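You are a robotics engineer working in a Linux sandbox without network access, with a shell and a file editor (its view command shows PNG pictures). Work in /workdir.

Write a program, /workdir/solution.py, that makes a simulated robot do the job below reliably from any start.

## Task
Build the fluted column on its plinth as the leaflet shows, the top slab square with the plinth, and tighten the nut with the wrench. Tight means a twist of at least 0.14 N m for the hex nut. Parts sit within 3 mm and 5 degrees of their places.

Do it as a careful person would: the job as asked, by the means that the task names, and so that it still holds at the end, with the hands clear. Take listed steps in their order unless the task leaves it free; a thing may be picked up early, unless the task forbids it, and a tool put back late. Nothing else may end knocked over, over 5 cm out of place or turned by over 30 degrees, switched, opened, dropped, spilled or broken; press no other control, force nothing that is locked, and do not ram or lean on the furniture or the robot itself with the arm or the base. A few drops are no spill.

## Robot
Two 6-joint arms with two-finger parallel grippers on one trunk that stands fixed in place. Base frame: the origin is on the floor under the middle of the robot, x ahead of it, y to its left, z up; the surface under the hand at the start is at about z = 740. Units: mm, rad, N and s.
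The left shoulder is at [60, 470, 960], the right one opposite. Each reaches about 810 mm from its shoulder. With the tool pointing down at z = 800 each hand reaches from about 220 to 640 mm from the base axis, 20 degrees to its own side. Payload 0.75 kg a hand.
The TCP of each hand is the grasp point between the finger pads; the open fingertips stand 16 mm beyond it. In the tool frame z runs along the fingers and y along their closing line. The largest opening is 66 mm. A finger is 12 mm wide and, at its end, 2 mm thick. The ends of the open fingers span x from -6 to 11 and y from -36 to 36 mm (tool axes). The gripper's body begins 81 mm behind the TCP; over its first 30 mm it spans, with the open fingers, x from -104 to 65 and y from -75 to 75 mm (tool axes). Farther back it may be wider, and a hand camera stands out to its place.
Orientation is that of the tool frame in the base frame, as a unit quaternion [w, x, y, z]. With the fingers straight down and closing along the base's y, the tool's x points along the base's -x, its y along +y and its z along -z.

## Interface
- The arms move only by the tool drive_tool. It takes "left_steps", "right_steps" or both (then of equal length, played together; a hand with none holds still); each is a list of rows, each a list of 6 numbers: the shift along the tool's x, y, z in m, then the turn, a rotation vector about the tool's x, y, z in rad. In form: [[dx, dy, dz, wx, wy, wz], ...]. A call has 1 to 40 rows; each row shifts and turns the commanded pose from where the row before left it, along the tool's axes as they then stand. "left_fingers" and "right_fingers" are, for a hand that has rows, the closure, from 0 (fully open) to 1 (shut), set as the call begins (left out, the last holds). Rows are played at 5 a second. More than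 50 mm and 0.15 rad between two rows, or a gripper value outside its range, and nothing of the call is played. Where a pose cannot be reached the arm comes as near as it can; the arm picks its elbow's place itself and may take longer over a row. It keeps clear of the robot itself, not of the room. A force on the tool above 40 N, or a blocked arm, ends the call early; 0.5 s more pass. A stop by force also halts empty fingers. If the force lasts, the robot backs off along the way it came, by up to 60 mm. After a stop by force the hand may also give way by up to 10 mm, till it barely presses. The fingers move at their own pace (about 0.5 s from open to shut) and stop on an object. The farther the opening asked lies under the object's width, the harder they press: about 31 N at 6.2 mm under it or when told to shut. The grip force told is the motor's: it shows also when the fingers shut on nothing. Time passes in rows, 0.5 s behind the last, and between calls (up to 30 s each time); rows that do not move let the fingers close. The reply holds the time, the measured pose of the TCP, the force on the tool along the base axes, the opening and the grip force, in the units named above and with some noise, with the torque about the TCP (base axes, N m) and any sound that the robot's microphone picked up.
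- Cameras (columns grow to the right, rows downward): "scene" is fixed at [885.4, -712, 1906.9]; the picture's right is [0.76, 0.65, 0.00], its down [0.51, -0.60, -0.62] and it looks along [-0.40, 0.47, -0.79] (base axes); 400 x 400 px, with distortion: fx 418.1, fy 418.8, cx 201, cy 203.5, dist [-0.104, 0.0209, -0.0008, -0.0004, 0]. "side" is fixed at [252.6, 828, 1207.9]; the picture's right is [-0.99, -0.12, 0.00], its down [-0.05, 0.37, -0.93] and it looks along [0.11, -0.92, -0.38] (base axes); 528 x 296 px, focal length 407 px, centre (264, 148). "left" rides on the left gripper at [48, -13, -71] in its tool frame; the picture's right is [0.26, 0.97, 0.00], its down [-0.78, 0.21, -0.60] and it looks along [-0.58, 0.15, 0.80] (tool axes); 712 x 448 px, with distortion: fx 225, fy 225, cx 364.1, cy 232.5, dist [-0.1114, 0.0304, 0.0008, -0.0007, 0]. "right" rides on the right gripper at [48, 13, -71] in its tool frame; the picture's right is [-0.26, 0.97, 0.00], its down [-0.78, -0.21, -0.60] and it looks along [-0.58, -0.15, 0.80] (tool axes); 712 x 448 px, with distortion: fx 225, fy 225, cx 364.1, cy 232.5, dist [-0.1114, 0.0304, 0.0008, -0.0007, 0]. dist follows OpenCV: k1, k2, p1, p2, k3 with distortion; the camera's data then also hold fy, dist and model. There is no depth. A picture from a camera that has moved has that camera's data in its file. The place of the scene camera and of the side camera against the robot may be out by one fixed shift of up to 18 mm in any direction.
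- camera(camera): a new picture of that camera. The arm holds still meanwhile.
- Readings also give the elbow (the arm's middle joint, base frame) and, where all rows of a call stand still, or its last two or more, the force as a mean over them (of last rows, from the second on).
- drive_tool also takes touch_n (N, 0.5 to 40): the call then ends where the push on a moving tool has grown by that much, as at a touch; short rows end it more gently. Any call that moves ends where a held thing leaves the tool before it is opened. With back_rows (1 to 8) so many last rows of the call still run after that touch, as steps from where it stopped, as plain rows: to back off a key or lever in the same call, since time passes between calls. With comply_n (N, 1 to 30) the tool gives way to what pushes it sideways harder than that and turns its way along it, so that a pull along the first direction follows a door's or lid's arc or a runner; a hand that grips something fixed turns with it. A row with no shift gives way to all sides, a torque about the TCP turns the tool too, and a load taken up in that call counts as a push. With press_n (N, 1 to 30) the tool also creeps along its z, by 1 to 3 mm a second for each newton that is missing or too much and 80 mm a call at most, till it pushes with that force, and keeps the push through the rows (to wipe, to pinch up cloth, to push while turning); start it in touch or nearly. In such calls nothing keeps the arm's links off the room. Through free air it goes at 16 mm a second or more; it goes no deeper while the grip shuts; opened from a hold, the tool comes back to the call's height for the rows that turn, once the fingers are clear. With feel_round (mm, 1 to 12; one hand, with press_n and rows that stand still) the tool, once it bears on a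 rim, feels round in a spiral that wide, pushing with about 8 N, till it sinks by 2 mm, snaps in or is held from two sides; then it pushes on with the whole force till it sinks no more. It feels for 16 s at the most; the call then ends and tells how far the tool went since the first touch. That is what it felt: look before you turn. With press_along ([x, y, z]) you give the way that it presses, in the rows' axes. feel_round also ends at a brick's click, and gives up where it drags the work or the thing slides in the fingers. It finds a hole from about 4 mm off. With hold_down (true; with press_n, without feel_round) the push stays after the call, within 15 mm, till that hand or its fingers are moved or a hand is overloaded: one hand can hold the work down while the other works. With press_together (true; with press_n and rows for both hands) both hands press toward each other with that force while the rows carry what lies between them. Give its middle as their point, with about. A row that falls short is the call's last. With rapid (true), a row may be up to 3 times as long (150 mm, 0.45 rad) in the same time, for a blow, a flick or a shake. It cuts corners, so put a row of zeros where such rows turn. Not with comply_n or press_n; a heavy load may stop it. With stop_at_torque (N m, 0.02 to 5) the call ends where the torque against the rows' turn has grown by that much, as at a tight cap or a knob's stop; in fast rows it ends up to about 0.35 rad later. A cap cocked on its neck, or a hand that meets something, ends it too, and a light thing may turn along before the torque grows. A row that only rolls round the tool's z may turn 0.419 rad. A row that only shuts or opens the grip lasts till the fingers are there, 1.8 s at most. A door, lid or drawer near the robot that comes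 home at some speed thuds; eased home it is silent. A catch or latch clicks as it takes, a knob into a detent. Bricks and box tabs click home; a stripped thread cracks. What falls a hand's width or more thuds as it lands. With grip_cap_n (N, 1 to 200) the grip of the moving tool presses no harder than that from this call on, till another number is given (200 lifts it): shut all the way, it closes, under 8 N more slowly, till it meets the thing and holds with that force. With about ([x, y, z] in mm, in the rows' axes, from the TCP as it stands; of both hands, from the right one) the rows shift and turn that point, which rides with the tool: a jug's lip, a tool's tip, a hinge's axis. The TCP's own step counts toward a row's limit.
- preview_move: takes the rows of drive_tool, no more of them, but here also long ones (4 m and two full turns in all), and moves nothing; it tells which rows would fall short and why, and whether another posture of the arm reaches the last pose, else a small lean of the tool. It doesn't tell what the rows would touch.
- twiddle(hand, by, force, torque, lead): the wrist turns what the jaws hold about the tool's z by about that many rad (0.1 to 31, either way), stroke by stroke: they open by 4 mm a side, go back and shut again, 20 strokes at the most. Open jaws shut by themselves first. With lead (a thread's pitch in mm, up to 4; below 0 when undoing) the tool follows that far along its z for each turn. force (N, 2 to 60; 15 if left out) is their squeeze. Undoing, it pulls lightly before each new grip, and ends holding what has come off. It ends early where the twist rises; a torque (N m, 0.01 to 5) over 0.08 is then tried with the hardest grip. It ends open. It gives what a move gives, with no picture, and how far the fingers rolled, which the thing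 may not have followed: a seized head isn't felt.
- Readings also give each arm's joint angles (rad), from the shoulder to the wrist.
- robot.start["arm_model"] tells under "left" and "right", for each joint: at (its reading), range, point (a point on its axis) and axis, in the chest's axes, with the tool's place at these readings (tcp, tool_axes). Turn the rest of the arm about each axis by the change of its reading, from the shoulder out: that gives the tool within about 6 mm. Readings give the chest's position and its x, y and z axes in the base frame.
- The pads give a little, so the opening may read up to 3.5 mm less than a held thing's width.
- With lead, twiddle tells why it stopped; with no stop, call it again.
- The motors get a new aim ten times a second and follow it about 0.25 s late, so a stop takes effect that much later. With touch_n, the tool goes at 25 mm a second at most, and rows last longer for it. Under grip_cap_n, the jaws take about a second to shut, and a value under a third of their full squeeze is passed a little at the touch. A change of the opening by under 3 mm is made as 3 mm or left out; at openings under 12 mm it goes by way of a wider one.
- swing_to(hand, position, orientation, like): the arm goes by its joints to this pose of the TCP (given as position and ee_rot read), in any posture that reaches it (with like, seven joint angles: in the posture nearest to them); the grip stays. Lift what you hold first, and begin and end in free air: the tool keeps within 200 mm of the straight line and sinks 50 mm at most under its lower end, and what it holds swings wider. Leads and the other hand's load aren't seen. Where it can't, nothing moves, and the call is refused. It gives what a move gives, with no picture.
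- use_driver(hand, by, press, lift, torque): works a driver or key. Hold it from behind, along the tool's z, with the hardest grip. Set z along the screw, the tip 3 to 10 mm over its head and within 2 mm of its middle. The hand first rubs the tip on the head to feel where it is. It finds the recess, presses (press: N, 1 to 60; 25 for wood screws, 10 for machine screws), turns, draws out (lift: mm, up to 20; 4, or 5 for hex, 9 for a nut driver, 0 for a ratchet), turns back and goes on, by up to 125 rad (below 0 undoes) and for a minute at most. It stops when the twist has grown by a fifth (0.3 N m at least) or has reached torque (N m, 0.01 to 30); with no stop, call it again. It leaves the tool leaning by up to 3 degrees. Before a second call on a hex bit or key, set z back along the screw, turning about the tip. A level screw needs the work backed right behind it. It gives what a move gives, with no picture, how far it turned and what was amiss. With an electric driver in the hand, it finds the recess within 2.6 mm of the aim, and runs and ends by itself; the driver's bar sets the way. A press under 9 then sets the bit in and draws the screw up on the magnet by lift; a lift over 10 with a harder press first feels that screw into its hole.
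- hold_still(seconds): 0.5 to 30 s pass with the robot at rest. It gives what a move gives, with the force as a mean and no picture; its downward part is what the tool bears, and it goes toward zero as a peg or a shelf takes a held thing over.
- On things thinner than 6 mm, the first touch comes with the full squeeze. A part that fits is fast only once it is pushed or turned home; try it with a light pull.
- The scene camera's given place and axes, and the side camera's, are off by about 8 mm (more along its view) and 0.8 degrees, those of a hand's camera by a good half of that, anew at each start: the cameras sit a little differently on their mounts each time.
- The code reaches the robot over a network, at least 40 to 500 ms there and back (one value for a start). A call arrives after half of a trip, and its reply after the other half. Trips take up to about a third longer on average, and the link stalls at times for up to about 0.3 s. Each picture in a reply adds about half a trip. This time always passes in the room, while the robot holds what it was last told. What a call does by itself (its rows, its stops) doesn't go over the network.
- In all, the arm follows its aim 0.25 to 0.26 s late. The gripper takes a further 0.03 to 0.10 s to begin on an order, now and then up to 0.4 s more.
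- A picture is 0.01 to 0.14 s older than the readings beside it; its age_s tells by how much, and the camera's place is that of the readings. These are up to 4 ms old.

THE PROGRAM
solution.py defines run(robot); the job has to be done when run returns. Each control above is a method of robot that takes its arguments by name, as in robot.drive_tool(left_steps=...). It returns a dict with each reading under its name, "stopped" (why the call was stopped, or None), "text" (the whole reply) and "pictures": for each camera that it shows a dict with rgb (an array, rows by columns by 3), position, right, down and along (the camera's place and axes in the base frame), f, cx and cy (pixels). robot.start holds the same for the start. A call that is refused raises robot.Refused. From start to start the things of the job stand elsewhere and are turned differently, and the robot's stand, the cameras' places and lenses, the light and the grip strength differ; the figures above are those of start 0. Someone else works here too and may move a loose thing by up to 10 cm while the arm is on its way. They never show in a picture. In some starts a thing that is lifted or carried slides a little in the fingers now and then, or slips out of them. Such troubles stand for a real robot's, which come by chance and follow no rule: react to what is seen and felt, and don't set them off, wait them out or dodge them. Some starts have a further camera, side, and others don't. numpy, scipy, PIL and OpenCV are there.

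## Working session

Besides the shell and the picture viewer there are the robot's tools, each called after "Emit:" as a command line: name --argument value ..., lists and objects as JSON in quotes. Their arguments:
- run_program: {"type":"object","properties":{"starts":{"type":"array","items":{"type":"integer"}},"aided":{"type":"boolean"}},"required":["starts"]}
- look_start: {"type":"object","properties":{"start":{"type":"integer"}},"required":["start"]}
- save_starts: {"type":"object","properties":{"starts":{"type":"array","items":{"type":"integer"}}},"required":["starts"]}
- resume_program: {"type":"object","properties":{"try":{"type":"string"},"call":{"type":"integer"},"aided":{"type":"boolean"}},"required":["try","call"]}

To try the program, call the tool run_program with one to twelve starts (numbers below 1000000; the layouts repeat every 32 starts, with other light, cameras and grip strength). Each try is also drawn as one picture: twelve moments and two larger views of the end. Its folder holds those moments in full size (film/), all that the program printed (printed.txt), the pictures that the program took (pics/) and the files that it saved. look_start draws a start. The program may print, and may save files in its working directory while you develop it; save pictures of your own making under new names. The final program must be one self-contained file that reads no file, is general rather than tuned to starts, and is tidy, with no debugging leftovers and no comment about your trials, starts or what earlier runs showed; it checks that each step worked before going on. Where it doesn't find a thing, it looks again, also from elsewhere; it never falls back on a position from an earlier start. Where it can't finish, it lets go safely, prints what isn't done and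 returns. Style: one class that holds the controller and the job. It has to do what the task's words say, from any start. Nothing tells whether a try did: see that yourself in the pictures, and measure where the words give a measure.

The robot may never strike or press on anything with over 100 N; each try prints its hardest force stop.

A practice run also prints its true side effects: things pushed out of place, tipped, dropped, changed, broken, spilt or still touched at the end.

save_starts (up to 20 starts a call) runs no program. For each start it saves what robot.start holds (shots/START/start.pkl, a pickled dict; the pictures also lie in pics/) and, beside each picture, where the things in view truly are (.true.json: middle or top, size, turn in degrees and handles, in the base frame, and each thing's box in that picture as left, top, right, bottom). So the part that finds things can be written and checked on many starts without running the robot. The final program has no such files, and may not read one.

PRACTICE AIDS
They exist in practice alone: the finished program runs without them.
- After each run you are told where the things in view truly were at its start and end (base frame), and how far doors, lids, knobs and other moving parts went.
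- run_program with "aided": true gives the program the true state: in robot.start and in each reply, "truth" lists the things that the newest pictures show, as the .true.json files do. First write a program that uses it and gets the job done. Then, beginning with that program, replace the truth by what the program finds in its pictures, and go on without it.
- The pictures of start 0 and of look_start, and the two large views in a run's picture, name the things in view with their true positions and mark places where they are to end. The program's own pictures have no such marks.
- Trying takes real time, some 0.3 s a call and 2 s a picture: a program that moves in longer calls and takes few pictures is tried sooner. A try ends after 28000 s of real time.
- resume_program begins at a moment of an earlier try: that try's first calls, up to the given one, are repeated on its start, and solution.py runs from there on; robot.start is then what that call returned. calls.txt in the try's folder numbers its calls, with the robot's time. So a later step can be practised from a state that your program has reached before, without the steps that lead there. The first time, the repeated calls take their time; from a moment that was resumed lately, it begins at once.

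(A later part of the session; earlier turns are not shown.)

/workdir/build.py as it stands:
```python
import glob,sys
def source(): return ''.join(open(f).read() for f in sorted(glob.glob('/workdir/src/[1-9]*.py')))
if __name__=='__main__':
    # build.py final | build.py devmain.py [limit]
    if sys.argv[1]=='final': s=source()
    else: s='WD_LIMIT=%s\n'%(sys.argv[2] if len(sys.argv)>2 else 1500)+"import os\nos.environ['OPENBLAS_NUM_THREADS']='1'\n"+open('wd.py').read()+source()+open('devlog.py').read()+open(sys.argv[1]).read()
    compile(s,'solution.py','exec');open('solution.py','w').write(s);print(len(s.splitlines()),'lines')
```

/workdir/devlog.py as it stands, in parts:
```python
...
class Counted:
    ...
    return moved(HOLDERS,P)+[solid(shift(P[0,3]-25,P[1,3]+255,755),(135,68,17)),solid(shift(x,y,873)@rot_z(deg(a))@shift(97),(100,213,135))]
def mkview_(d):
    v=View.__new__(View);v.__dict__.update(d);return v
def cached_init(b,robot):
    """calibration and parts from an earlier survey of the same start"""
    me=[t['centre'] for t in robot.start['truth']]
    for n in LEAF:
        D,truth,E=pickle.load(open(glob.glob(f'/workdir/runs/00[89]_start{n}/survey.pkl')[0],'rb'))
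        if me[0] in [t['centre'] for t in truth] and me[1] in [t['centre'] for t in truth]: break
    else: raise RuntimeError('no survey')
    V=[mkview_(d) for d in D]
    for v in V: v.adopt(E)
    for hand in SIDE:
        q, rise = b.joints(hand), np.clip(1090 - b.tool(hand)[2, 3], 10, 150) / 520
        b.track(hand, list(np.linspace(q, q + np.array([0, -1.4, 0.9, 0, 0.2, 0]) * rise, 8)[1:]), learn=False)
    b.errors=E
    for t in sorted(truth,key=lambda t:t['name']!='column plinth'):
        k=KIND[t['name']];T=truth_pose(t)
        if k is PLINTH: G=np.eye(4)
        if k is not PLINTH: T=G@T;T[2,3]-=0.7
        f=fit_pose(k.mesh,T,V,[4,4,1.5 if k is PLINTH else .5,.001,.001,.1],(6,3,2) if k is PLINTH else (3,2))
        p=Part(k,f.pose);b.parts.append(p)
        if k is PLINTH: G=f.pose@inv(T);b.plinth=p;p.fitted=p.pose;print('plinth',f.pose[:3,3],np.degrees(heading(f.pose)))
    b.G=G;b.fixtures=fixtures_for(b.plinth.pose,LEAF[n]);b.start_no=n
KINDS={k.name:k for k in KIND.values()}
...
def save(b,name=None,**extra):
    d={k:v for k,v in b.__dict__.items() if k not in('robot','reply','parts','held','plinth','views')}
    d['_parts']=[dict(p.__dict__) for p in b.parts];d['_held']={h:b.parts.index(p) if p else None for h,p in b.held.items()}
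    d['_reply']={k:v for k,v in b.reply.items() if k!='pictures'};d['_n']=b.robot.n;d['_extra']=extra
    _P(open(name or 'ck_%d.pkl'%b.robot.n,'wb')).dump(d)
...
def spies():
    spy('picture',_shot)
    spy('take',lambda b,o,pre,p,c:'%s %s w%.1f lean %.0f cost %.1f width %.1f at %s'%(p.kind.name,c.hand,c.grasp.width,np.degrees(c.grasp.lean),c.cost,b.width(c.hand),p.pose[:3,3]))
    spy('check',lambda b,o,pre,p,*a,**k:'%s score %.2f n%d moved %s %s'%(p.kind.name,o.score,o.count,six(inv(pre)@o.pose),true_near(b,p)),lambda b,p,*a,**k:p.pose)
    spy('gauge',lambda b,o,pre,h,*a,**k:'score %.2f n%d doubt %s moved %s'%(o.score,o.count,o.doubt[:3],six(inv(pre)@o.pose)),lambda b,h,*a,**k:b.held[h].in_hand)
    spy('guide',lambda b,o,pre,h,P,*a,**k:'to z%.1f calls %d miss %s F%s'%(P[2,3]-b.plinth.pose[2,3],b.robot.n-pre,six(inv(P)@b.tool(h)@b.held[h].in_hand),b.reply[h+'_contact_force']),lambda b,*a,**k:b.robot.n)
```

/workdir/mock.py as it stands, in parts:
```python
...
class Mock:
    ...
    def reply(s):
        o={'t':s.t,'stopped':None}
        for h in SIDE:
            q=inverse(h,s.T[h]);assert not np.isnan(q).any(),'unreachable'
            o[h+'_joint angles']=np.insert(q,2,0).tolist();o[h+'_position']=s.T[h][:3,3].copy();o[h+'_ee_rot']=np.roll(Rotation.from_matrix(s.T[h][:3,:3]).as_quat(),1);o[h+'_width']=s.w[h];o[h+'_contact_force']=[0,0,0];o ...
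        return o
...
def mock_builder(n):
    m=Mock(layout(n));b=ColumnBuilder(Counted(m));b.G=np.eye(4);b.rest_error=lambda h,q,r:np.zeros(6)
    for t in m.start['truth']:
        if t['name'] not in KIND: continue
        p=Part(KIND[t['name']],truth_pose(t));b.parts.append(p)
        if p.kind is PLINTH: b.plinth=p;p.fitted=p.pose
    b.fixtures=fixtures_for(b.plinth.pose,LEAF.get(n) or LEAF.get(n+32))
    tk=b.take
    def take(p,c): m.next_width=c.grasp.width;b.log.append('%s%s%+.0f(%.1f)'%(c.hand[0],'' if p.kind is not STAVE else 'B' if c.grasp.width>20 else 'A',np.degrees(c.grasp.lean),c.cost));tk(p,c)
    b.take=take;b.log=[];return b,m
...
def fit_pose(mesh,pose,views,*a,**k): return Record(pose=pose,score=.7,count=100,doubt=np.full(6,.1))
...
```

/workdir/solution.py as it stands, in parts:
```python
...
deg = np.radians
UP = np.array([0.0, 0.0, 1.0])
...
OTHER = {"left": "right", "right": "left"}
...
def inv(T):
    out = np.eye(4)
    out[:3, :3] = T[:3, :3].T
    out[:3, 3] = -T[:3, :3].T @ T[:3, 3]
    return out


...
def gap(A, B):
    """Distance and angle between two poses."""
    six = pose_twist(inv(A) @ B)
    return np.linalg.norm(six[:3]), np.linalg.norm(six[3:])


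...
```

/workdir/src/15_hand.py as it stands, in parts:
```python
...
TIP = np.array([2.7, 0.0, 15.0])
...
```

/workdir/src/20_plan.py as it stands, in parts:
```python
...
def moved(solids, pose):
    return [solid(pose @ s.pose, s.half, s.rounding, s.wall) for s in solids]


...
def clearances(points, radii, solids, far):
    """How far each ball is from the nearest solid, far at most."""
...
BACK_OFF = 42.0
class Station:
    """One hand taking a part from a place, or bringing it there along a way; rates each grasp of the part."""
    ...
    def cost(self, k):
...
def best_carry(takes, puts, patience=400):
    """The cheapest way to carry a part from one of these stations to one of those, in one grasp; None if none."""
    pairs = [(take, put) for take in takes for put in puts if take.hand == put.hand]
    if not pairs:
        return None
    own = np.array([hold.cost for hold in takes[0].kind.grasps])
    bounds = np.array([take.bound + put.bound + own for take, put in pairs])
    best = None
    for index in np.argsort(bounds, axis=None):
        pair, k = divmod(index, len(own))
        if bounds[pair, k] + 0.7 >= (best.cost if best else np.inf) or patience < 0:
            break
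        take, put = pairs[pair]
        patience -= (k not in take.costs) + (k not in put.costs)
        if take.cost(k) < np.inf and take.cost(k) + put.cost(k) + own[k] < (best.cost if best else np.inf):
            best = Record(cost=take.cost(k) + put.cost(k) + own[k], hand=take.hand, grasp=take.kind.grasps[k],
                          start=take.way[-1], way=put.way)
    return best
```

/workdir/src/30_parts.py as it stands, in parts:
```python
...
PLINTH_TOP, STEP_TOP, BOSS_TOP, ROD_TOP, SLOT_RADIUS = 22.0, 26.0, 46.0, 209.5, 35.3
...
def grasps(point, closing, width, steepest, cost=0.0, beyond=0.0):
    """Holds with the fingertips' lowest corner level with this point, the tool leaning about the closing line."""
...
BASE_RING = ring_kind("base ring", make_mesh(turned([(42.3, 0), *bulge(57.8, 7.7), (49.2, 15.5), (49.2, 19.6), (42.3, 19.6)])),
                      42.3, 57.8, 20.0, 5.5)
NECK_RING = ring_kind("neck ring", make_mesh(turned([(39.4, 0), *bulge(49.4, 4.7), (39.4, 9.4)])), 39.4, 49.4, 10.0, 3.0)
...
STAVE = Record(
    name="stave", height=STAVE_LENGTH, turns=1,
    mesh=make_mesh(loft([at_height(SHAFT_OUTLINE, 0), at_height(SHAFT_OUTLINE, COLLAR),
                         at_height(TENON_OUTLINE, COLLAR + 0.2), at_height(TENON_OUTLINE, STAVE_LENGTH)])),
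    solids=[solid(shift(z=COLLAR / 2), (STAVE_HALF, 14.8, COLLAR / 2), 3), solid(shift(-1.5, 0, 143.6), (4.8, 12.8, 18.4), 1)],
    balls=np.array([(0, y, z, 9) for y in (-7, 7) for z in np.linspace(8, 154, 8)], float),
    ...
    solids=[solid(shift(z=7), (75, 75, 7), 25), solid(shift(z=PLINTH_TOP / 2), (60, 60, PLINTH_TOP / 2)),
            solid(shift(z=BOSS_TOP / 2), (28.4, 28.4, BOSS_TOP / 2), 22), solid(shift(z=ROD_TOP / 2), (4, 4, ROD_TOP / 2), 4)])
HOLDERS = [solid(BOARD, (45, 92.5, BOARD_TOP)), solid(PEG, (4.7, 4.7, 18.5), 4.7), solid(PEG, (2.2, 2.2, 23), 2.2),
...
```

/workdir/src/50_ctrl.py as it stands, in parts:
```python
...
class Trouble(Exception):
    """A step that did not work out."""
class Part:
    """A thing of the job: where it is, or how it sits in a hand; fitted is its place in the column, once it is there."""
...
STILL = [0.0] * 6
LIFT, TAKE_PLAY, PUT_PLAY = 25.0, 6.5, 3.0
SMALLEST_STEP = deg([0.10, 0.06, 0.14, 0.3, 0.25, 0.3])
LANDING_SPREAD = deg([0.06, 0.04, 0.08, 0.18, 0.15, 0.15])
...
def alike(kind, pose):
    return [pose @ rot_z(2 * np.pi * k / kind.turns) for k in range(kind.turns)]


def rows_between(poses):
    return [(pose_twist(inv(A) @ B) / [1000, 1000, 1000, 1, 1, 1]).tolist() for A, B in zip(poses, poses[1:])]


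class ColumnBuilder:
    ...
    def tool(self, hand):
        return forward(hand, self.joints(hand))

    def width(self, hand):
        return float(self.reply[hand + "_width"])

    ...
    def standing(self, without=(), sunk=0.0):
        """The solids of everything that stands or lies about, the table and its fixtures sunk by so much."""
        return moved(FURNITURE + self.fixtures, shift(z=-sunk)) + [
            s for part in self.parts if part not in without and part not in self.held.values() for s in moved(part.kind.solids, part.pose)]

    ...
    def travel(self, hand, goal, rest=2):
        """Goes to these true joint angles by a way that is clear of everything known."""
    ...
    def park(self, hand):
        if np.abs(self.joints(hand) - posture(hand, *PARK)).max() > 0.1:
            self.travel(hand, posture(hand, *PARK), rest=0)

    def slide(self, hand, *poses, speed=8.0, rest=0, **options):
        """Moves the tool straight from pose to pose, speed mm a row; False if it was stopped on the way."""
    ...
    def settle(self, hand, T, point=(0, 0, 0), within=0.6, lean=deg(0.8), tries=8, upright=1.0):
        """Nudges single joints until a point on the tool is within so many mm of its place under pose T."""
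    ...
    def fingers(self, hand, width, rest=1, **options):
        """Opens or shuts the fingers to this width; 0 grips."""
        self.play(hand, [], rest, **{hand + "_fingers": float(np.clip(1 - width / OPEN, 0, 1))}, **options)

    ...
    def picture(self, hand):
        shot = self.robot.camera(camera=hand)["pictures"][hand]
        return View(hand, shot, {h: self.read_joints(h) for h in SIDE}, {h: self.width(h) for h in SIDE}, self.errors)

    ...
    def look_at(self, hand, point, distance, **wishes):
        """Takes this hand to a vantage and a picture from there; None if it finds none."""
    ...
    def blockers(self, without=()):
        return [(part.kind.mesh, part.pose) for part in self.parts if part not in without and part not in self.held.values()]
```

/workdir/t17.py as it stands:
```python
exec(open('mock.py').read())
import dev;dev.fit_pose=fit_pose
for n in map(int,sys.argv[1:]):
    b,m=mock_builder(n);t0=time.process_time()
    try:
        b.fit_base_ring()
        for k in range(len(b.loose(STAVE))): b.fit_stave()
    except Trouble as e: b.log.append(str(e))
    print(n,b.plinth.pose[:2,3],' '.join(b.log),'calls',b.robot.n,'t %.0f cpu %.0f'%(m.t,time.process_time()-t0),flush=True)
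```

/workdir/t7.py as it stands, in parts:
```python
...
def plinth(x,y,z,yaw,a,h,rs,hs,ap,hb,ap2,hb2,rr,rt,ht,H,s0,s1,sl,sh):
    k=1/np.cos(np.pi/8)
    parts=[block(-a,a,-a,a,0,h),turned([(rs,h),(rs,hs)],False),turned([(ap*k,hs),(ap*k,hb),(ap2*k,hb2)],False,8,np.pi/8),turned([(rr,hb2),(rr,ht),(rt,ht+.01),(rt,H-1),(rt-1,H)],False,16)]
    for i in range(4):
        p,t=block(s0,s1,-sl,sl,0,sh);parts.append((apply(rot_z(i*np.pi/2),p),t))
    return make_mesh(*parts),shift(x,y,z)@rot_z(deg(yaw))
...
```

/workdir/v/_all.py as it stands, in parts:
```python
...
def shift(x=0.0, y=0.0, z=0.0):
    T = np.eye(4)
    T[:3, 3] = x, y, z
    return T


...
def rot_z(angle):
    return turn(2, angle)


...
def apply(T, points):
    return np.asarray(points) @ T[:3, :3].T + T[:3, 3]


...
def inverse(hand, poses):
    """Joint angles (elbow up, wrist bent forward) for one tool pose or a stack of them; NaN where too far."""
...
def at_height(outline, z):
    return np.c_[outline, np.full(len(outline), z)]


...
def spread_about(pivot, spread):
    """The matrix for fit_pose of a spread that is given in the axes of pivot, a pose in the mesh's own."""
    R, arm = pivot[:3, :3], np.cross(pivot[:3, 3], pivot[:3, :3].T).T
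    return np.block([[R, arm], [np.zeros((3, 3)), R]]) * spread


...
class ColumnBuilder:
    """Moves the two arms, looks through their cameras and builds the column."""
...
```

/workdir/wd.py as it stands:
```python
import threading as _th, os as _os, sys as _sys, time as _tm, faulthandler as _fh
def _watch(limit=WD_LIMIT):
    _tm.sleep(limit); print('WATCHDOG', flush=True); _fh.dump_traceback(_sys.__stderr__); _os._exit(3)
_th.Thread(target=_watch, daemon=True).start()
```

```bash
cd /workdir && cat > src/60_carry.py <<'E'

    # ------------------------------------------------------------ planning a carry

    def loose(self, kind=None):
        return [part for part in self.parts if kind in (None, part.kind) and part.fitted is None]

    def takes(self, part, ignoring=()):
        """Stations for taking a part from where it lies."""
        solids = self.standing([part, *ignoring], sunk=4) + moved(part.kind.solids, part.pose)
        return [Station(hand, part.kind, [shift(z=LIFT) @ pose, pose], solids, TAKE_PLAY)
                for hand in SIDE for pose in alike(part.kind, part.pose)]

    def puts(self, part, ways, ignoring=()):
        """Stations for bringing a part along one of these ways, each a list of its poses and an extra cost."""
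        solids, balls = self.standing([part, *ignoring], sunk=4), part.kind.balls
        loose = [s for other in self.loose() if other not in (part, *ignoring) for s in moved(other.kind.solids, other.pose)]
        return [Station(hand, part.kind, way, solids, PUT_PLAY, extra) for way, extra in ways for hand in SIDE
                if clearances(apply(way[1], balls[:, :3]), balls[:, 3], loose, 9).min() > 4]

    def free_spots(self, part, away):
        """Bare places on the table for a part, at least that far from the plinth, each with a cost for being cramped."""
        spots = at_height(self.bare, self.plinth.pose[2, 3])
        radius = np.linalg.norm(part.kind.mesh.points[:, :2], axis=1).max()
        solids = self.standing([part])[1:]
        room = np.minimum(clearances(spots + 6 * UP, radius, solids, 90), 0.6 * clearances(spots + 120 * UP, radius, solids, 150))
        keep = (room > 22) & (np.linalg.norm(spots - self.plinth.pose[:3, 3], axis=1) > away)
        keep &= self.bare_margin > radius + 20
        return zip(spots[keep], 60 / room[keep])

    def staged(self, part, takes, puts=None, away=140, ignoring=()):
        """The cheapest carry to a bare place, from which another grasp leads on to one of the puts."""
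        kind, solids = part.kind, self.standing([part, *ignoring], sunk=4)
        own = np.array([hold.cost for hold in kind.grasps])
        ends = [cheapest(stations, len(own)) for stations in (takes, puts) if stations is not None]
        if not all(np.isfinite(list(end.values())).any() for end in ends):
            return None
        options = []
        for (spot, cramped), yaw in itertools.product(self.free_spots(part, away), np.arange(0, 360 / kind.turns, 30)):
            rest = shift(*spot) @ rot_z(deg(yaw))
            around = solids + moved(kind.solids, rest)
            stops = [Station(hand, kind, [shift(z=LIFT) @ pose] * 2 + [pose], around, TAKE_PLAY)
                     for hand in SIDE for pose in alike(kind, rest)]
            bound = sum(min((stop.bound + end[stop.hand] + own).min() for stop in stops) for end in ends)
            options.append((bound + cramped, cramped, stops))
        best = None
        for bound, cramped, stops in sorted(options, key=lambda option: option[0])[:60]:
            if bound + 0.7 >= (best.cost if best else np.inf):
                break
            legs = [best_carry(takes, stops, 60)] + ([best_carry(stops, puts, 60)] if puts else [])
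            if all(legs) and sum(leg.cost for leg in legs) + cramped < (best.cost if best else np.inf):
                best = legs[0]
                best.cost, best.staged = sum(leg.cost for leg in legs) + cramped, True
        return best

    def route(self, part, ways, ignoring=(), regrip=1.5):
        """The next carry that gets a part onto one of these ways, or nearer to that; None if there is none."""
        takes, puts = self.takes(part, ignoring), self.puts(part, ways, ignoring)
        direct = best_carry(takes, puts)
        if not puts or (direct and direct.cost < AWKWARD + regrip):
            return direct
        staged = self.staged(part, takes, puts, ignoring=ignoring)
        return staged if staged and (not direct or staged.cost + regrip < direct.cost) else direct

    def in_the_way(self, part, ways):
        """A loose part that has to go before this one can be carried."""
        ends = np.array([part.pose[:3, 3], ways[0][0][-1][:3, 3]])
        near = sorted((other for other in self.loose() if other is not part),
                      key=lambda other: np.linalg.norm(ends - other.pose[:3, 3] - other.kind.height / 2 * UP, axis=1).min() - other.kind.height)[:5]
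        for group in itertools.chain(*(itertools.combinations(near, count) for count in (1, 2)), [near]):
            if self.route(part, ways, group, regrip=np.inf):
                return group
        raise Trouble(f"there is no way to carry the {part.kind.name}")

    # ------------------------------------------------------------ carrying

    def check(self, part, views, spread, least=0.35):
        """Fits a part's pose to close pictures, which have to show it there."""
        fit = fit_pose(part.kind.mesh, part.pose, views, spread, (8, 4, 3), self.blockers([part]))
        if fit.score < least:
            raise Trouble(f"the {part.kind.name} is not where it was expected")
        part.pose = fit.pose
        return fit

    def take(self, part, carry):
        """Picks the part up, after a close look at it."""
        hand, hold = carry.hand, carry.grasp
        self.park(OTHER[hand])
        self.fingers(hand, hold.width + 2 * TAKE_PLAY)
        part.pose = carry.start
        self.travel(hand, inverse(hand, part.pose @ hold.tool @ shift(z=-BACK_OFF)))
        self.check(part, [self.picture(hand)], spread_about(level_at(part.pose), [1.5, 1.5, 0.5, 0.003, 0.003, 0.03]))
        T = part.pose @ hold.tool
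        self.slide(hand, T @ shift(z=-18), rest=1)
        self.settle(hand, T @ shift(z=-18), TIP, within=1.5, lean=deg(1.5), tries=3)
        self.slide(hand, T, speed=5, rest=1)
        self.settle(hand, T, TIP, within=0.8, lean=deg(1.0))
        self.fingers(hand, 0, rest=2)
        if not -4.5 < self.width(hand) - hold.width < 4:
            raise Trouble(f"the {part.kind.name} is not between the fingers")
        part.in_hand = inv(self.tool(hand)) @ part.pose
        part.in_hand[1, 3] -= apply(part.in_hand @ hold.tool, TIP)[1]
        part.fitted, self.held[hand] = None, part
        self.slide(hand, shift(z=LIFT) @ self.tool(hand))

    def gauge(self, hand, within=0.3):
        """Finds how the load sits in the fingers; the other hand looks too where the own camera leaves doubt."""
        part, views = self.held[hand], [self.picture(hand)]
        expected = part.in_hand
        spread = spread_about(inv(expected) @ shift(*TIP), [1.5, 0.7, 1.5, 0.06, 0.05, 0.04])
        for attempt in range(3):
            fit = fit_pose(part.kind.mesh, expected, views, spread, (12, 6, 3, 3), self.blockers(), carrier=hand)
            part.in_hand = fit.pose
            if attempt == 2 or (fit.score > 0.4 and fit.doubt[:2].max() < within):
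                break
            point = apply(self.tool(hand) @ expected, part.kind.mesh.middle * 0.7)
            view = self.look_at(OTHER[hand], point, 110 + part.kind.mesh.radius / 2, unlike=[view.eye for view in views])
            views += [view] if view else []
        if fit.score < 0.3:
            raise Trouble(f"the {part.kind.name} is not to be seen in the hand")
        return fit

    def guide(self, hand, pose, within=0.6, lean=deg(0.7), speed=5.0, tries=8, upright=0.7):
        """Brings the load straight to this pose."""
        part = self.held[hand]
        T = pose @ inv(part.in_hand)
        if not self.slide(hand, T, speed=speed, rest=1):
            raise Trouble(f"the {part.kind.name} met something: {self.reply['stopped']}")
        return self.settle(hand, T, part.in_hand[:3, 3], within, lean, tries, upright)

    def fetch(self, part, carry):
        """Takes the part to the second pose of its way and finds how it sits in the hand."""
        hand = carry.hand
        self.take(part, carry)
        self.travel(hand, inverse(hand, carry.way[0] @ inv(part.in_hand)))
        if gap(*carry.way[:2])[0] > 1:
            self.slide(hand, carry.way[1] @ inv(part.in_hand), speed=14, rest=2)
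        self.gauge(hand)

    def let_go(self, hand, resting):
        """Opens the fingers a little, backs them off the load and checks that it has come to rest at that pose."""
        part = self.held[hand]
        self.fingers(hand, self.width(hand) + 2 * PUT_PLAY + 2, rest=3)
        part.pose, part.in_hand, self.held[hand] = resting, None, None
        self.slide(hand, self.tool(hand) @ shift(z=-BACK_OFF), speed=7, rest=2)
        return self.check(part, [self.picture(hand)], [1.0, 1.0, 3.0, 0.01, 0.01, 0.03], least=0.0)

    def set_down(self, part, carry):
        self.fetch(part, carry)
        self.guide(carry.hand, shift(z=4) @ carry.way[-1], within=2.0, lean=deg(0.5), upright=3.0)
        self.guide(carry.hand, carry.way[-1], speed=2, tries=0)
        self.let_go(carry.hand, carry.way[-1])

    def set_aside(self, group):
        for part in group:
            carry = self.staged(part, self.takes(part), away=260)
            if carry:
                return self.set_down(part, carry)
        raise Trouble(f"the {group[0].kind.name} is in the way")

    def bring(self, part, ways):
        """Fetches a part onto one of these ways, clearing the way or changing the grasp first where need be."""
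        regrip = 1.5
        for attempt in range(5):
            carry = self.route(part, ways, regrip=regrip)
            if not carry:
                self.set_aside(self.in_the_way(part, ways))
            elif carry.staged:
                self.set_down(part, carry)
                regrip += 5
            else:
                self.fetch(part, carry)
                return carry
        raise Trouble(f"the {part.kind.name} could not be fetched")
E
cat > src/70_job.py <<'E'

    # ------------------------------------------------------------ the steps of the job

    def on_plinth(self, z):
        return self.plinth.pose @ shift(z=z)

    def fit_base_ring(self):
        part = self.loose(BASE_RING)[0]
        carry = self.bring(part, [([seat @ shift(z=z) for z in (205, 30, 110, 7, 3)], 0)
                                  for seat in alike(BASE_RING, self.on_plinth(PLINTH_TOP))])
        seat = carry.way[-1] @ shift(z=-3)
        self.guide(carry.hand, seat @ shift(z=8))
        self.guide(carry.hand, seat @ shift(z=2), tries=0)
        self.let_go(carry.hand, seat)
        part.fitted = seat

    def slot(self, k):
        return self.plinth.pose @ rot_z(k * np.pi / 4) @ shift(SLOT_RADIUS, 0, STEP_TOP)

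    def fit_stave(self):
        staves = self.loose(STAVE)
        slots = [slot for slot in map(self.slot, range(8)) if all(gap(part.pose, slot)[0] > 8 for part in self.parts)]
        ways = [[([slot @ shift(22, 0, 34)] * 2 + [slot @ shift(-0.8, 0, 22), slot @ shift(-0.4, 0, drop)], extra)
                 for drop, extra in ((3, 0), (11, 1))] for slot in slots]
        puts = [self.puts(staves[0], way, ignoring=staves) for way in ways]
        ideal = np.array([carry_costs(self.takes(part, ignoring=staves), puts) for part in staves])
        puts = [self.puts(Part(STAVE, None), way) for way in ways]
        present = np.array([carry_costs(self.takes(part), puts) for part in staves])
        i, j = min(zip(*linear_sum_assignment(ideal + 0.3 * present)), key=lambda pair: present[pair] - 0.5 * ideal[pair])
        carry = self.bring(staves[i], ways[j])
        self.guide(carry.hand, carry.way[2])
        self.guide(carry.hand, carry.way[3], speed=3, tries=0)
        self.let_go(carry.hand, slots[j])
        staves[i].fitted = slots[j]
E
python3 - <<'E'
s=open('/workdir/src/20_plan.py').read()
s=s.replace("start=take.way[-1], way=put.way)","start=take.way[-1], way=put.way, staged=False)")
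s+='''

def carry_costs(takes, choices):
    """The cost of the best carry to each of several lists of stations; a fixed high one where it takes two grasps."""
    carries = [best_carry(takes, puts, 60) for puts in choices]
    return [min(carry.cost, 12.0) if carry else 12.0 for carry in carries]


def cheapest(stations, count):
    """For each hand and grasp, the least cost among these stations."""
    costs = {hand: np.full(count, np.inf) for hand in SIDE}
    for station in stations:
        for k in np.nonzero(station.bound + 0.3 < costs[station.hand])[0]:
            costs[station.hand][k] = min(costs[station.hand][k], station.cost(k))
    return costs
'''
open('/workdir/src/20_plan.py','w').write(s)
s=open('/workdir/src/50_ctrl.py').read()
s=s.replace("LIFT, TAKE_PLAY, PUT_PLAY = 25.0, 6.5, 3.0\n","LIFT, TAKE_PLAY, PUT_PLAY = 25.0, 6.5, 2.5\nAWKWARD = 6.0\n")
s=s.replace('''def rows_between(poses):''','''def level_at(pose):
    """The base's axes at this pose's origin, as a pose in its own axes."""
    return inv(pose) @ shift(*pose[:3, 3])


def rows_between(poses):''')
open('/workdir/src/50_ctrl.py','w').write(s)
s=open('/workdir/src/30_parts.py').read()
s=s.replace("42.3, 57.8, 20.0, 5.5)","42.3, 57.8, 20.0, 6.5)").replace("(28.4, 28.4, BOSS_TOP / 2), 22)","(27.8, 27.8, BOSS_TOP / 2), 22)")
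open('/workdir/src/30_parts.py','w').write(s)
s=open('/workdir/devlog.py').read()
s=s.replace("def mkview_(d)",'''def bare_for(b):
    P=b.plinth.pose;b.bare=np.array([(x,y) for x in np.arange(230,760,45) for y in np.arange(-600,601,45)],float)
    d=b.bare-P[:2,3];b.bare_margin=np.min([d[:,0]+240,440-d[:,0],590-abs(d[:,1])],0)
def mkview_(d)''').replace("b.start_no=n","b.start_no=n;bare_for(b)")
open('/workdir/devlog.py','w').write(s)
s=open('/workdir/mock.py').read()
s=s.replace("    tk=b.take","    bare_for(b);tk=b.take").replace("b.log.append('%s%s%+.0f(%.1f)'%(c.hand[0],","b.log.append('%s%s%+.0f(%.1f)'%(('*' if c.staged else '')+c.hand[0],")
open('/workdir/mock.py','w').write(s)
E
sed -i 's/if kind in (None, part.kind) and/if (kind is None or part.kind is kind) and/' src/60_carry.py
(timeout 550 python3 t17.py `seq 0 2 31` > o1.txt 2>&1 & timeout 550 python3 t17.py `seq 1 2 31` > o2.txt 2>&1; wait); cat o1.txt o2.txt
```

```text
0 [415. -10.] r-30(3.6) lA-30(2.0) lA-30(2.1) lA-20(2.3) lA-40(2.7) lA-20(2.9) rA-40(3.7) lA-60(8.2) *lB-40(7.2) rA-10(2.2) calls 171 t 302 cpu 6
2 [415. -10.] r-30(3.5) lA-30(1.9) lA-20(2.0) lA-30(1.9) lA-20(2.3) lA-20(2.8) lA-30(3.0) lA-50(3.9) *lB-40(7.1) rA-10(2.2) calls 169 t 299 cpu 5
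4 [565. -60.] r-30(3.6) rA-40(2.2) lA-50(2.5) rA-40(2.5) lA-50(4.3) lA-60(5.0) rA-50(6.6) lB-40(7.1) there is no way to carry the stave calls 141 t 258 cpu 3
6 [515. -10.] r-30(3.6) lA-40(2.1) lA-40(2.2) lA-30(2.5) lA+30(2.8) lB-40(7.3) there is no way to carry the stave calls 101 t 175 cpu 3
8 [465.  40.] r-30(3.6) lA-30(2.0) lA-20(2.1) lA+10(2.1) lA-40(2.2) lA-20(2.3) lA-40(3.4) lB-20(5.5) *lB-30(7.6) rA-30(2.8) calls 167 t 294 cpu 5
10 [465.  40.] r-30(3.6) lA-30(1.9) lA+10(2.1) lA-30(2.3) lA-20(2.1) lA-30(3.3) rA-40(2.5) rA-50(4.7) *lB-20(7.3) lA-40(3.3) calls 170 t 295 cpu 5
12 [415.  90.] r-30(4.3) lA-20(1.9) lA-30(1.9) lA-20(1.9) lA+10(2.0) lA+10(2.1) lA-10(2.1) rA-50(4.3) lB-40(7.1) calls 153 t 278 cpu 3
14 [465.  40.] r-30(3.6) lA-40(1.9) lA-30(2.0) lA+20(2.1) lA-20(2.3) rA-40(2.9) lA+10(3.0) lA-30(3.6) lA-40(3.6) calls 153 t 281 cpu 4
16 [465.  40.] r-30(3.6) lA-40(1.9) lA-20(2.2) lA-20(2.1) lA-40(2.2) lA-20(2.3) rA-40(2.9) lA-40(3.6) lB-20(5.5) calls 153 t 271 cpu 4
18 [465.  40.] r-30(3.6) lA-20(2.1) lA+10(2.3) lA-30(2.3) lA-40(2.5) lA-10(2.9) lB-30(3.5) lA-40(3.5) lA-60(5.1) calls 150 t 266 cpu 4
20 [ 465. -110.] r-30(3.7) rA-30(2.0) rA-40(2.2) rA-10(2.3) lA-50(3.1) rA-40(3.5) lA-50(3.6) lA-40(3.6) lB-30(6.6) calls 153 t 273 cpu 3
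22 [515.  40.] r+30(4.8) lA-30(2.0) lA-30(2.3) lA-20(2.2) lA-30(2.2) rA-40(2.5) lA-50(3.9) lA-60(5.3) *lB-50(8.8) rA-40(3.4) calls 171 t 305 cpu 4
24 [465. 240.] l-30(3.3) lA-10(1.9) lA-20(1.9) lA-10(1.9) lA-10(1.9) lA-10(1.9) lA+10(2.0) lA+10(2.1) lA-40(3.4) calls 149 t 272 cpu 3
26 [465.  90.] l-30(4.2) lA-30(1.9) lA+10(2.0) lA-10(2.0) lA-10(2.1) lA+10(2.1) lA-20(2.5) lA-20(2.6) *lA-20(6.9) rA-40(3.3) calls 167 t 299 cpu 4
28 [465.  40.] r-30(3.6) lA-30(2.1) lA+10(2.1) lA-20(2.1) lA+10(2.2) lA-10(2.9) lA-30(3.2) lA-40(3.5) *lA-30(6.3) rA-30(2.8) calls 167 t 302 cpu 5
30 [465.  40.] r-40(5.5) lA-20(2.0) lA+10(2.1) lA-20(2.3) lA-40(2.4) lA+10(2.9) lB-30(3.6) lA-40(3.7) lA-40(3.7) calls 150 t 260 cpu 3
1 [465. 240.] l-30(3.4) lA+10(1.9) lA-10(1.9) lA-10(1.9) lA+10(1.9) lA-10(1.9) lA-10(1.9) lA+10(2.1) *lB-20(6.1) lA+10(2.0) calls 166 t 299 cpu 5
3 [415.  90.] r-30(3.8) lA-20(1.9) lA-10(1.9) lA-20(2.0) lA+10(2.1) lA-20(2.2) lA-10(2.1) lA-20(2.5) *lA-70(7.5) rA-30(2.9) calls 167 t 304 cpu 5
5 [415. -60.] r-30(4.2) lA-40(2.0) rA-10(2.0) lA-30(2.0) rA-40(2.1) rA-40(2.4) rA-20(2.5) rB+20(5.2) *lA-40(6.5) rA-10(2.0) calls 175 t 327 cpu 5
7 [415. -10.] r-30(3.6) lA-30(2.0) lA-40(2.0) lA-30(1.9) rA-20(2.3) lA-20(2.4) rA-40(2.8) lA-30(3.1) lA-50(3.9) calls 159 t 286 cpu 3
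9 [465.  40.] r-30(3.6) lA-30(1.9) lA-20(2.0) rA-30(2.2) lA-20(2.3) lA-40(2.5) lA+10(2.9) lA-30(3.3) lA-40(3.4) calls 154 t 276 cpu 4
11 [465.  40.] r-30(3.8) lA-40(2.0) lA-20(2.0) lA-20(2.1) lA-20(2.4) lA+10(2.9) lB-30(3.8) *rB+80(10.5) rA-50(4.0) there is no way to carry the stave calls 152 t 280 cpu 5
13 [465.  40.] r-30(3.6) lA-30(2.0) lA+20(2.1) lA-20(2.3) lA+10(2.2) rA-60(3.2) lA-40(3.5) lB-30(5.9) *lB-30(7.4) rA-30(2.8) calls 171 t 302 cpu 4
15 [465. -10.] r-30(3.5) lA-40(2.0) lA-30(2.0) rA-30(2.3) lA-30(2.4) lA-30(2.9) lA-50(4.2) lB-20(5.1) rB-20(5.5) calls 157 t 286 cpu 4
17 [465.  90.] l-30(4.2) lA-30(1.9) lA-40(2.0) lA+10(2.0) lA+10(2.0) lA-30(2.1) lA-10(2.2) lA-10(2.3) *lB-40(8.1) rA-40(3.4) calls 165 t 298 cpu 4
19 [515. -10.] r-30(3.6) lA-30(2.3) lA-50(2.5) lA+30(2.8) lA-30(3.6) lA-60(5.2) lB-30(5.9) rB+40(7.5) *lB-40(7.8) rA-30(2.8) calls 171 t 302 cpu 5
21 [415.  90.] r-30(3.8) lA+10(2.0) lA-20(2.0) lA-10(2.0) lA+10(2.0) lA-20(2.2) rA-40(2.7) rA-30(3.1) lA-30(3.1) calls 153 t 268 cpu 3
23 [465.  40.] r-30(3.6) lA-40(1.9) lA-30(2.0) lA+10(2.1) lA-20(2.4) lA-30(3.1) lA-10(2.9) lA-40(3.6) *lB-40(7.9) rA-30(3.1) calls 169 t 307 cpu 4
25 [465.  40.] r-30(3.6) lA-30(2.0) lA+10(2.2) lA-20(2.2) rA-30(2.3) lA-40(2.4) lA-20(2.5) lA+10(2.9) lA-40(3.5) calls 153 t 277 cpu 3
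27 [465. -60.] r-30(3.7) rA-20(2.0) lA-40(2.0) lA-50(2.4) rA-40(2.4) lA-40(2.6) rA-30(3.4) lA-40(3.6) lB-20(5.5) calls 157 t 287 cpu 3
29 [515.  40.] r+30(4.8) lA-30(2.0) lA-30(2.2) lA-30(2.0) lA-50(4.0) lA-40(2.5) lA-50(3.8) rA-50(4.6) there is no way to carry the stave calls 137 t 247 cpu 3
31 [465.  40.] r-30(3.6) lA-20(2.0) lA-40(2.1) lA-20(2.1) lA-40(2.4) lA+10(2.9) lA-40(3.4) *lB-40(7.4) lA-30(3.2) there is no way to carry the stave calls 149 t 264 cpu 5
```

```bash
cd /workdir && cat > x9.py <<'E'
def run(robot):
    r=Counted(robot);b=ColumnBuilder(r);spies()
    try:
        cached_init(b,robot)
        b.fit_base_ring();save(b)
        for k in range(4):
            b.fit_stave();save(b)
    except Exception: traceback.print_exc(file=_sys.stdout)
    print('cpu',time.process_time())
E
python3 build.py x9.py 1500
```

```text
1461 lines
```

Emit:
run_program --starts '[0,45,52]' --aided true

```text
start 0: the program ran to its end; ended at 58 s after 30 calls; force stops 0; side effects: column torus is still touched; picture: runs/010_start0/film.png
truly, at the start (base frame, mm): fluted stave middle [342.0, 331.0, 821.0], turned -73.0 degrees; fluted stave middle [689.0, 142.0, 821.0], turned -128.0 degrees; fluted stave middle [610.0, 189.0, 821.0], turned -12.0 degrees; fluted stave middle [578.0, 0.0, 821.0], turned -69.0 degrees; fluted stave middle [394.0, 120.0, 821.0], turned 58.0 degrees; fluted stave middle [589.0, 57.0, 821.0], turned -12.0 degrees; fluted stave middle [524.0, 129.0, 821.0], turned 25.0 degrees; fluted stave middle [222.0, 185.0, 821.0], turned -141.0 degrees; base ring middle [310.0, -182.0, 750.0], turned 168.0 degrees; thin neck ring middle [266.0, -355.0, 745.0], turned -161.0 degrees; flared ring middle [471.0, -191.0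, 748.0], turned -154.0 degrees; square top slab middle [460.0, -406.0, 747.0], turned 33.0 degrees; steel strap middle [285.0, 40.0, 759.0], turned -90.0 degrees; hex nut middle [296.0, -43.0, 748.0], turned -85.0 degrees; spanner middle [235.0, 40.0, 759.0], turned -90.0 degrees; column plinth middle [415.0, -10.0, 845.0], turned -90.0 degrees
truly, at the end (base frame, mm): fluted stave middle [342.0, 331.0, 821.0], turned -73.0 degrees; fluted stave middle [689.0, 142.0, 821.0], turned -128.0 degrees; fluted stave middle [610.0, 189.0, 821.0], turned -12.0 degrees; fluted stave middle [578.0, 0.0, 821.0], turned -69.0 degrees; fluted stave middle [394.0, 120.0, 821.0], turned 58.0 degrees; fluted stave middle [589.0, 57.0, 821.0], turned -12.0 degrees; fluted stave middle [524.0, 129.0, 821.0], turned 25.0 degrees; fluted stave middle [222.0, 185.0, 821.0], turned -141.0 degrees; base ring middle [410.0, -16.0, 806.0], turned 72.0 degrees; thin neck ring middle [266.0, -355.0, 745.0], turned -161.0 degrees; flared ring middle [471.0, -191.0, 748.0], turned -154.0 degrees; square top slab middle [460.0, -406.0, 747.0], turned 33.0 degrees; steel strap middle [285.0, 40.0, 759.0], turned -90.0 degrees; hex nut middle [296.0, -43.0, 748.0], turned -85.0 degrees; column plinth middle [415.0, -10.0, 845.0], turned -90.0 degrees; spanner middle [235.0, 40.0, 759.0], turned -90.0 degrees
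plinth [414.18  -7.14 740.72] 0.3048184221490804
  10    18s check   base ring score 0.66 n393 moved [ 0.6  -0.77  0.62  0.06  0.12 -0.12] TRUE c[-0.92  0.43  0.13] yaw 168.0 tilt 0
  20    32s take    base ring right w15.5 lean -30 cost 3.6 width 12.9 at [ 311.   -180.12  740.8 ]
Traceback (most recent call last):
  File "solution.py", line 1457, in run
    b.fit_base_ring();save(b)
    ~~~~~~~~~~~~~~~^^
  File "solution.py", line 1329, in fit_base_ring
    carry = self.bring(part, [([seat @ shift(z=z) for z in (205, 30, 110, 7, 3)], 0)
  File "solution.py", line 1318, in bring
    self.fetch(part, carry)
    ~~~~~~~~~~^^^^^^^^^^^^^
  File "solution.py", line 1284, in fetch
    self.gauge(hand)
    ~~~~~~~~~~^^^^^^
  File "solution.py", line 1432, in g
    o=f(b,*a,**k)
  File "solution.py", line 1266, in gauge
    raise Trouble(f"the {part.kind.name} is not to be seen in the hand")
<run_path>.Trouble: the base ring is not to be seen in the hand
cpu 2.866007619

start 45: the program ran to its end; ended at 325 s after 195 calls; force stops 0; side effects: none; picture: runs/010_start45/film.png
truly, at the start (base frame, mm): fluted stave middle [645.0, 225.0, 821.0], turned -12.0 degrees; fluted stave middle [455.0, 154.0, 821.0], turned -54.0 degrees; fluted stave middle [268.0, 354.0, 821.0], turned 12.0 degrees; fluted stave middle [589.0, 89.0, 821.0], turned 133.0 degrees; fluted stave middle [263.0, 293.0, 821.0], turned 91.0 degrees; fluted stave middle [599.0, 140.0, 821.0], turned -82.0 degrees; fluted stave middle [582.0, 21.0, 821.0], turned -17.0 degrees; fluted stave middle [501.0, 157.0, 821.0], turned 147.0 degrees; base ring middle [332.0, -173.0, 750.0], turned 19.0 degrees; thin neck ring middle [338.0, -399.0, 745.0], turned -77.0 degrees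; flared ring middle [481.0, -161.0, 748.0], turned -176.0 degrees; square top slab middle [510.0, -393.0, 747.0], turned -79.0 degrees; steel strap middle [350.0, 147.0, 756.0], turned -99.0 degrees; hex nut middle [331.0, 16.0, 748.0], turned -81.0 degrees; spanner middle [285.0, 90.0, 759.0], turned -90.0 degrees; column plinth middle [465.0, 40.0, 845.0], turned -90.0 degrees
truly, at the end (base frame, mm): fluted stave middle [645.0, 225.0, 821.0], turned -12.0 degrees; fluted stave middle [441.0, 14.0, 849.0], turned -134.0 degrees; fluted stave middle [429.0, 40.0, 849.0], turned -180.0 degrees; fluted stave middle [589.0, 89.0, 821.0], turned 133.0 degrees; fluted stave middle [441.0, 65.0, 849.0], turned 135.0 degrees; fluted stave middle [599.0, 140.0, 821.0], turned -82.0 degrees; fluted stave middle [582.0, 21.0, 821.0], turned -17.0 degrees; fluted stave middle [491.0, 63.0, 849.0], turned 44.0 degrees; base ring middle [464.0, 40.0, 774.0], turned -46.0 degrees; thin neck ring middle [338.0, -399.0, 745.0], turned -77.0 degrees; flared ring middle [481.0, -161.0, 748.0], turned -176.0 degrees; square top slab middle [510.0, -393.0, 747.0], turned -79.0 degrees; steel strap middle [350.0, 147.0, 756.0], turned -99.0 degrees; hex nut middle [331.0, 16.0, 748.0], turned -81.0 degrees; spanner middle [285.0, 90.0, 759.0], turned -90.0 degrees; column plinth middle [465.0, 40.0, 845.0], turned -90.0 degrees
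1.48  0.88] yaw -54.0 tilt 0
  56    92s take    stave left w9.6 lean -30 cost 2.0 width 8.6 at [455.99 154.53 737.34]
  65   108s gauge   score 0.68 n451 doubt [0.16 0.19 0.12] moved [-0.51 -0.11 -0.88 -0.12  0.13  0.1 ]
  74   121s guide   to z48.0 calls 9 miss [ 0.31 -1.1  -0.96 -0.06 -0.1  -0.05] F[0.2, -0.3, 1.2]
  75   123s guide   to z29.0 calls 1 miss [ 0.1  -1.44 -0.57 -0.24  0.1  -0.04] F[1.9, -1.7, 3.0]
  78   128s check   stave score 0.69 n129 moved [-0.13 -0.63  0.57  0.25 -0.09 -0.53] TRUE c[-1.53  0.08  1.43] yaw -135.0 tilt 0
  84   138s check   stave score 0.76 n31 moved [-0.12 -0.07  0.13 -0.    0.08 -1.17] TRUE c[-0.23  0.12  0.88] yaw 12.0 tilt 0
  97   157s take    stave left w9.6 lean 20 cost 2.1 width 8.6 at [270.18 353.39 737.72]
 106   180s gauge   score 0.57 n354 doubt [0.16 0.21 0.33] moved [-1.39  2.34  1.49  0.34  0.47 -0.25]
 115   193s guide   to z48.1 calls 9 miss [-0.22  0.39  0.28  0.1  -0.67  1.49] F[-5.4, 3.9, -1.2]
 116   195s guide   to z29.1 calls 1 miss [ 0.02  2.68 -0.93  0.19  0.05 -0.03] F[-0.1, 1.1, 6.0]
 119   200s check   stave score 0.72 n45 moved [ 0.75 -0.65  2.06  0.74  0.17  0.69] TRUE c[ 0.3  -0.69 -0.05] yaw -178.0 tilt 0
 125   210s check   stave score 0.74 n84 moved [ 1.17 -0.78  0.1  -0.   -0.03 -0.72] TRUE c[ 0.28 -1.4   1.17] yaw 147.0 tilt 0
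 140   231s take    stave left w9.6 lean -20 cost 2.3 width 8.6 at [502.22 157.31 736.98]
 146   242s gauge   score 0.62 n276 doubt [0.25 0.23 0.23] moved [-0.96  0.54 -0.32  0.24  0.48 -0.47]
 155   254s guide   to z48.0 calls 9 miss [-0.28  1.94 -0.44 -0.03 -0.52 -0.76] F[10.0, -9.8, 1.3]
 156   257s guide   to z29.0 calls 1 miss [ 0.07 -2.97  1.23 -0.47 -0.06 -0.29] F[1.7, -1.6, 2.3]
 159   261s check   stave score 0.67 n87 moved [-0.01 -0.4   2.39  0.17  0.27  0.09] TRUE c[ 1.32 -1.77 -0.39] yaw 45.0 tilt 0
 165   272s check   stave score 0.71 n53 moved [ 0.41 -0.09  0.13  0.01  0.07 -0.32] TRUE c[-0.03 -0.53  0.72] yaw 91.0 tilt 0
 173   285s take    stave left w9.6 lean 10 cost 3.1 width 8.6 at [264.94 292.98 737.86]
 182   305s gauge   score 0.54 n287 doubt [0.21 0.26 0.2 ] moved [-2.57  2.69  1.39  0.59  0.86  0.75]
 191   318s guide   to z48.0 calls 9 miss [-0.25  0.29  0.96 -0.33  0.25 -0.1 ] F[1.5, -1.3, -0.1]
 192   320s guide   to z29.1 calls 1 miss [ 0.59  0.28  1.39 -0.11 -0.02 -0.37] F[11.7, -11.8, 2.7]
 195   325s check   stave score 0.76 n33 moved [ 0.33 -0.24  2.17  0.26  0.42  0.25] TRUE c[ 1.2  -1.04 -0.17] yaw 135.0 tilt 0
cpu 7.097193191

start 52: the program ran to its end; ended at 268 s after 176 calls; force stops 0; side effects: none; picture: runs/010_start52/film.png
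truly, at the start (base frame, mm): fluted stave middle [591.0, 68.0, 821.0], turned 159.0 degrees; fluted stave middle [334.0, -36.0, 826.0], turned 108.0 degrees; fluted stave middle [400.0, 23.0, 821.0], turned 83.0 degrees; fluted stave middle [390.0, 250.0, 821.0], turned -142.0 degrees; fluted stave middle [275.0, 111.0, 821.0], turned -29.0 degrees; fluted stave middle [554.0, 13.0, 821.0], turned -48.0 degrees; fluted stave middle [460.0, 34.0, 821.0], turned 92.0 degrees; fluted stave middle [682.0, 131.0, 821.0], turned -131.0 degrees; base ring middle [294.0, -279.0, 750.0], turned -73.0 degrees; thin neck ring middle [317.0, -439.0, 745.0], turned 93.0 degrees; flared ring middle [503.0, -322.0, 748.0], turned 39.0 degrees; square top slab middle [480.0, -526.0, 747.0], turned -39.0 degrees; steel strap middle [453.0, -205.0, 742.0], turned 1.0 degrees; hex nut middle [335.0, -155.0, 760.0], turned -90.0 degrees; spanner middle [285.0, -60.0, 759.0], turned -90.0 degrees; column plinth middle [465.0, -110.0, 845.0], turned -90.0 degrees
truly, at the end (base frame, mm): fluted stave middle [591.0, 68.0, 821.0], turned 159.0 degrees; fluted stave middle [493.0, -133.0, 849.0], turned -42.0 degrees; fluted stave middle [467.0, -75.0, 849.0], turned 90.0 degrees; fluted stave middle [390.0, 250.0, 821.0], turned -142.0 degrees; fluted stave middle [463.0, -146.0, 849.0], turned -89.0 degrees; fluted stave middle [502.0, -107.0, 849.0], turned 5.0 degrees; fluted stave middle [460.0, 34.0, 821.0], turned 92.0 degrees; fluted stave middle [682.0, 131.0, 821.0], turned -131.0 degrees; base ring middle [466.0, -110.0, 774.0], turned 68.0 degrees; thin neck ring middle [317.0, -439.0, 745.0], turned 93.0 degrees; flared ring middle [503.0, -322.0, 748.0], turned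 39.0 degrees; square top slab middle [480.0, -526.0, 747.0], turned -39.0 degrees; steel strap middle [453.0, -205.0, 742.0], turned 1.0 degrees; hex nut middle [335.0, -155.0, 760.0], turned -90.0 degrees; spanner middle [285.0, -60.0, 759.0], turned -90.0 degrees; column plinth middle [465.0, -110.0, 845.0], turned -90.0 degrees
 -2.33 -0.35] yaw -29.0 tilt 0
  51    71s take    stave right w9.6 lean -30 cost 2.0 width 8.7 at [277.89 114.41 739.28]
  61    95s gauge   score 0.50 n369 doubt [0.23 0.24 0.26] moved [ 0.07  1.6   0.1   0.45 -0.29  0.54]
  70   105s guide   to z48.0 calls 9 miss [ 0.56 -0.78  0.02 -0.02 -0.35  0.55] F[4.6, 4.7, -2.2]
  71   108s guide   to z29.0 calls 1 miss [-0.65 -0.62  1.21 -0.13 -0.09 -0.  ] F[0.4, 1.3, 3.3]
  74   112s check   stave score 0.66 n90 moved [-1.42 -0.35  1.34  0.26 -0.22  1.66] TRUE c[-1.28 -2.42  0.66] yaw -88.0 tilt 0
  80   122s check   stave score 0.71 n148 moved [ 3.22  0.72 -0.22 -0.04  0.07  0.45] TRUE c[ 1.06 -3.05  0.55] yaw 83.0 tilt 0
  89   133s take    stave right w9.6 lean -40 cost 2.3 width 8.7 at [402.62  25.74 738.35]
  99   154s gauge   score 0.49 n436 doubt [0.21 0.3  0.21] moved [-0.08  2.68 -1.27  1.86  0.05 -2.16]
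 101   158s guide   to z48.0 calls 2 miss [ 0.01  0.25 -0.35  0.24 -0.35 -0.33] F[4.1, 6.0, -1.7]
 102   160s guide   to z29.0 calls 1 miss [ 1.52  0.88 -1.96  0.05 -0.41 -0.29] F[0.8, 2.3, 3.2]
 105   164s check   stave score 0.72 n144 moved [ 2.19 -0.43  1.62  0.32  0.17 -0.59] TRUE c[ 1.12 -2.72  0.38] yaw 90.0 tilt 0
 111   174s check   stave score 0.69 n120 moved [-0.96  0.31  0.09 -0.01  0.06 -0.51] TRUE c[ 1.15 -1.98  0.42] yaw -48.0 tilt 0
 119   184s take    stave right w9.6 lean -40 cost 2.5 width 8.7 at [556.34  13.21 738.45]
 128   198s gauge   score 0.52 n384 doubt [0.2  0.4  0.22] moved [ 0.32 -1.33  0.48  0.31 -0.37 -0.33]
 137   208s guide   to z48.0 calls 9 miss [-1.27  0.34  0.34  0.01 -0.4   0.3 ] F[8.8, 4.3, -2.0]
 138   210s guide   to z29.0 calls 1 miss [ 1.76 -0.53  0.3   0.08 -0.35  0.01] F[-2.1, -1.3, 0.9]
 141   214s check   stave score 0.67 n113 moved [ 0.47 -0.01  2.64  0.12 -0.06  0.82] TRUE c[ 0.31 -0.82 -0.64] yaw 1.0 tilt 0
 147   225s check   stave score 0.37 n63 moved [ 1.65 -0.15  0.13  0.    0.04  2.35] TRUE c[ 0.42 -1.98 -0.1 ] yaw 108.0 tilt 0
 160   240s take    stave right w9.6 lean 0 cost 2.6 width 8.7 at [336.62 -33.61 743.99]
 169   257s gauge   score 0.57 n177 doubt [0.45 0.48 0.46] moved [-1.1  -3.71  0.9  -0.01  0.18 -2.1 ]
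 172   261s guide   to z48.0 calls 3 miss [-0.18 -0.55 -0.01 -0.12 -0.17 -0.02] F[-11.3, -9.3, -3.6]
 173   264s guide   to z29.0 calls 1 miss [-0.73  0.92  4.31  0.14  0.11  0.13] F[1.9, 2.6, -0.8]
 176   268s check   stave score 0.48 n44 moved [-0.14 -0.19  0.05  0.16 -0.18 -1.55] TRUE c[3.62 1.97 1.95] yaw -42.0 tilt 0
cpu 6.852051738
```

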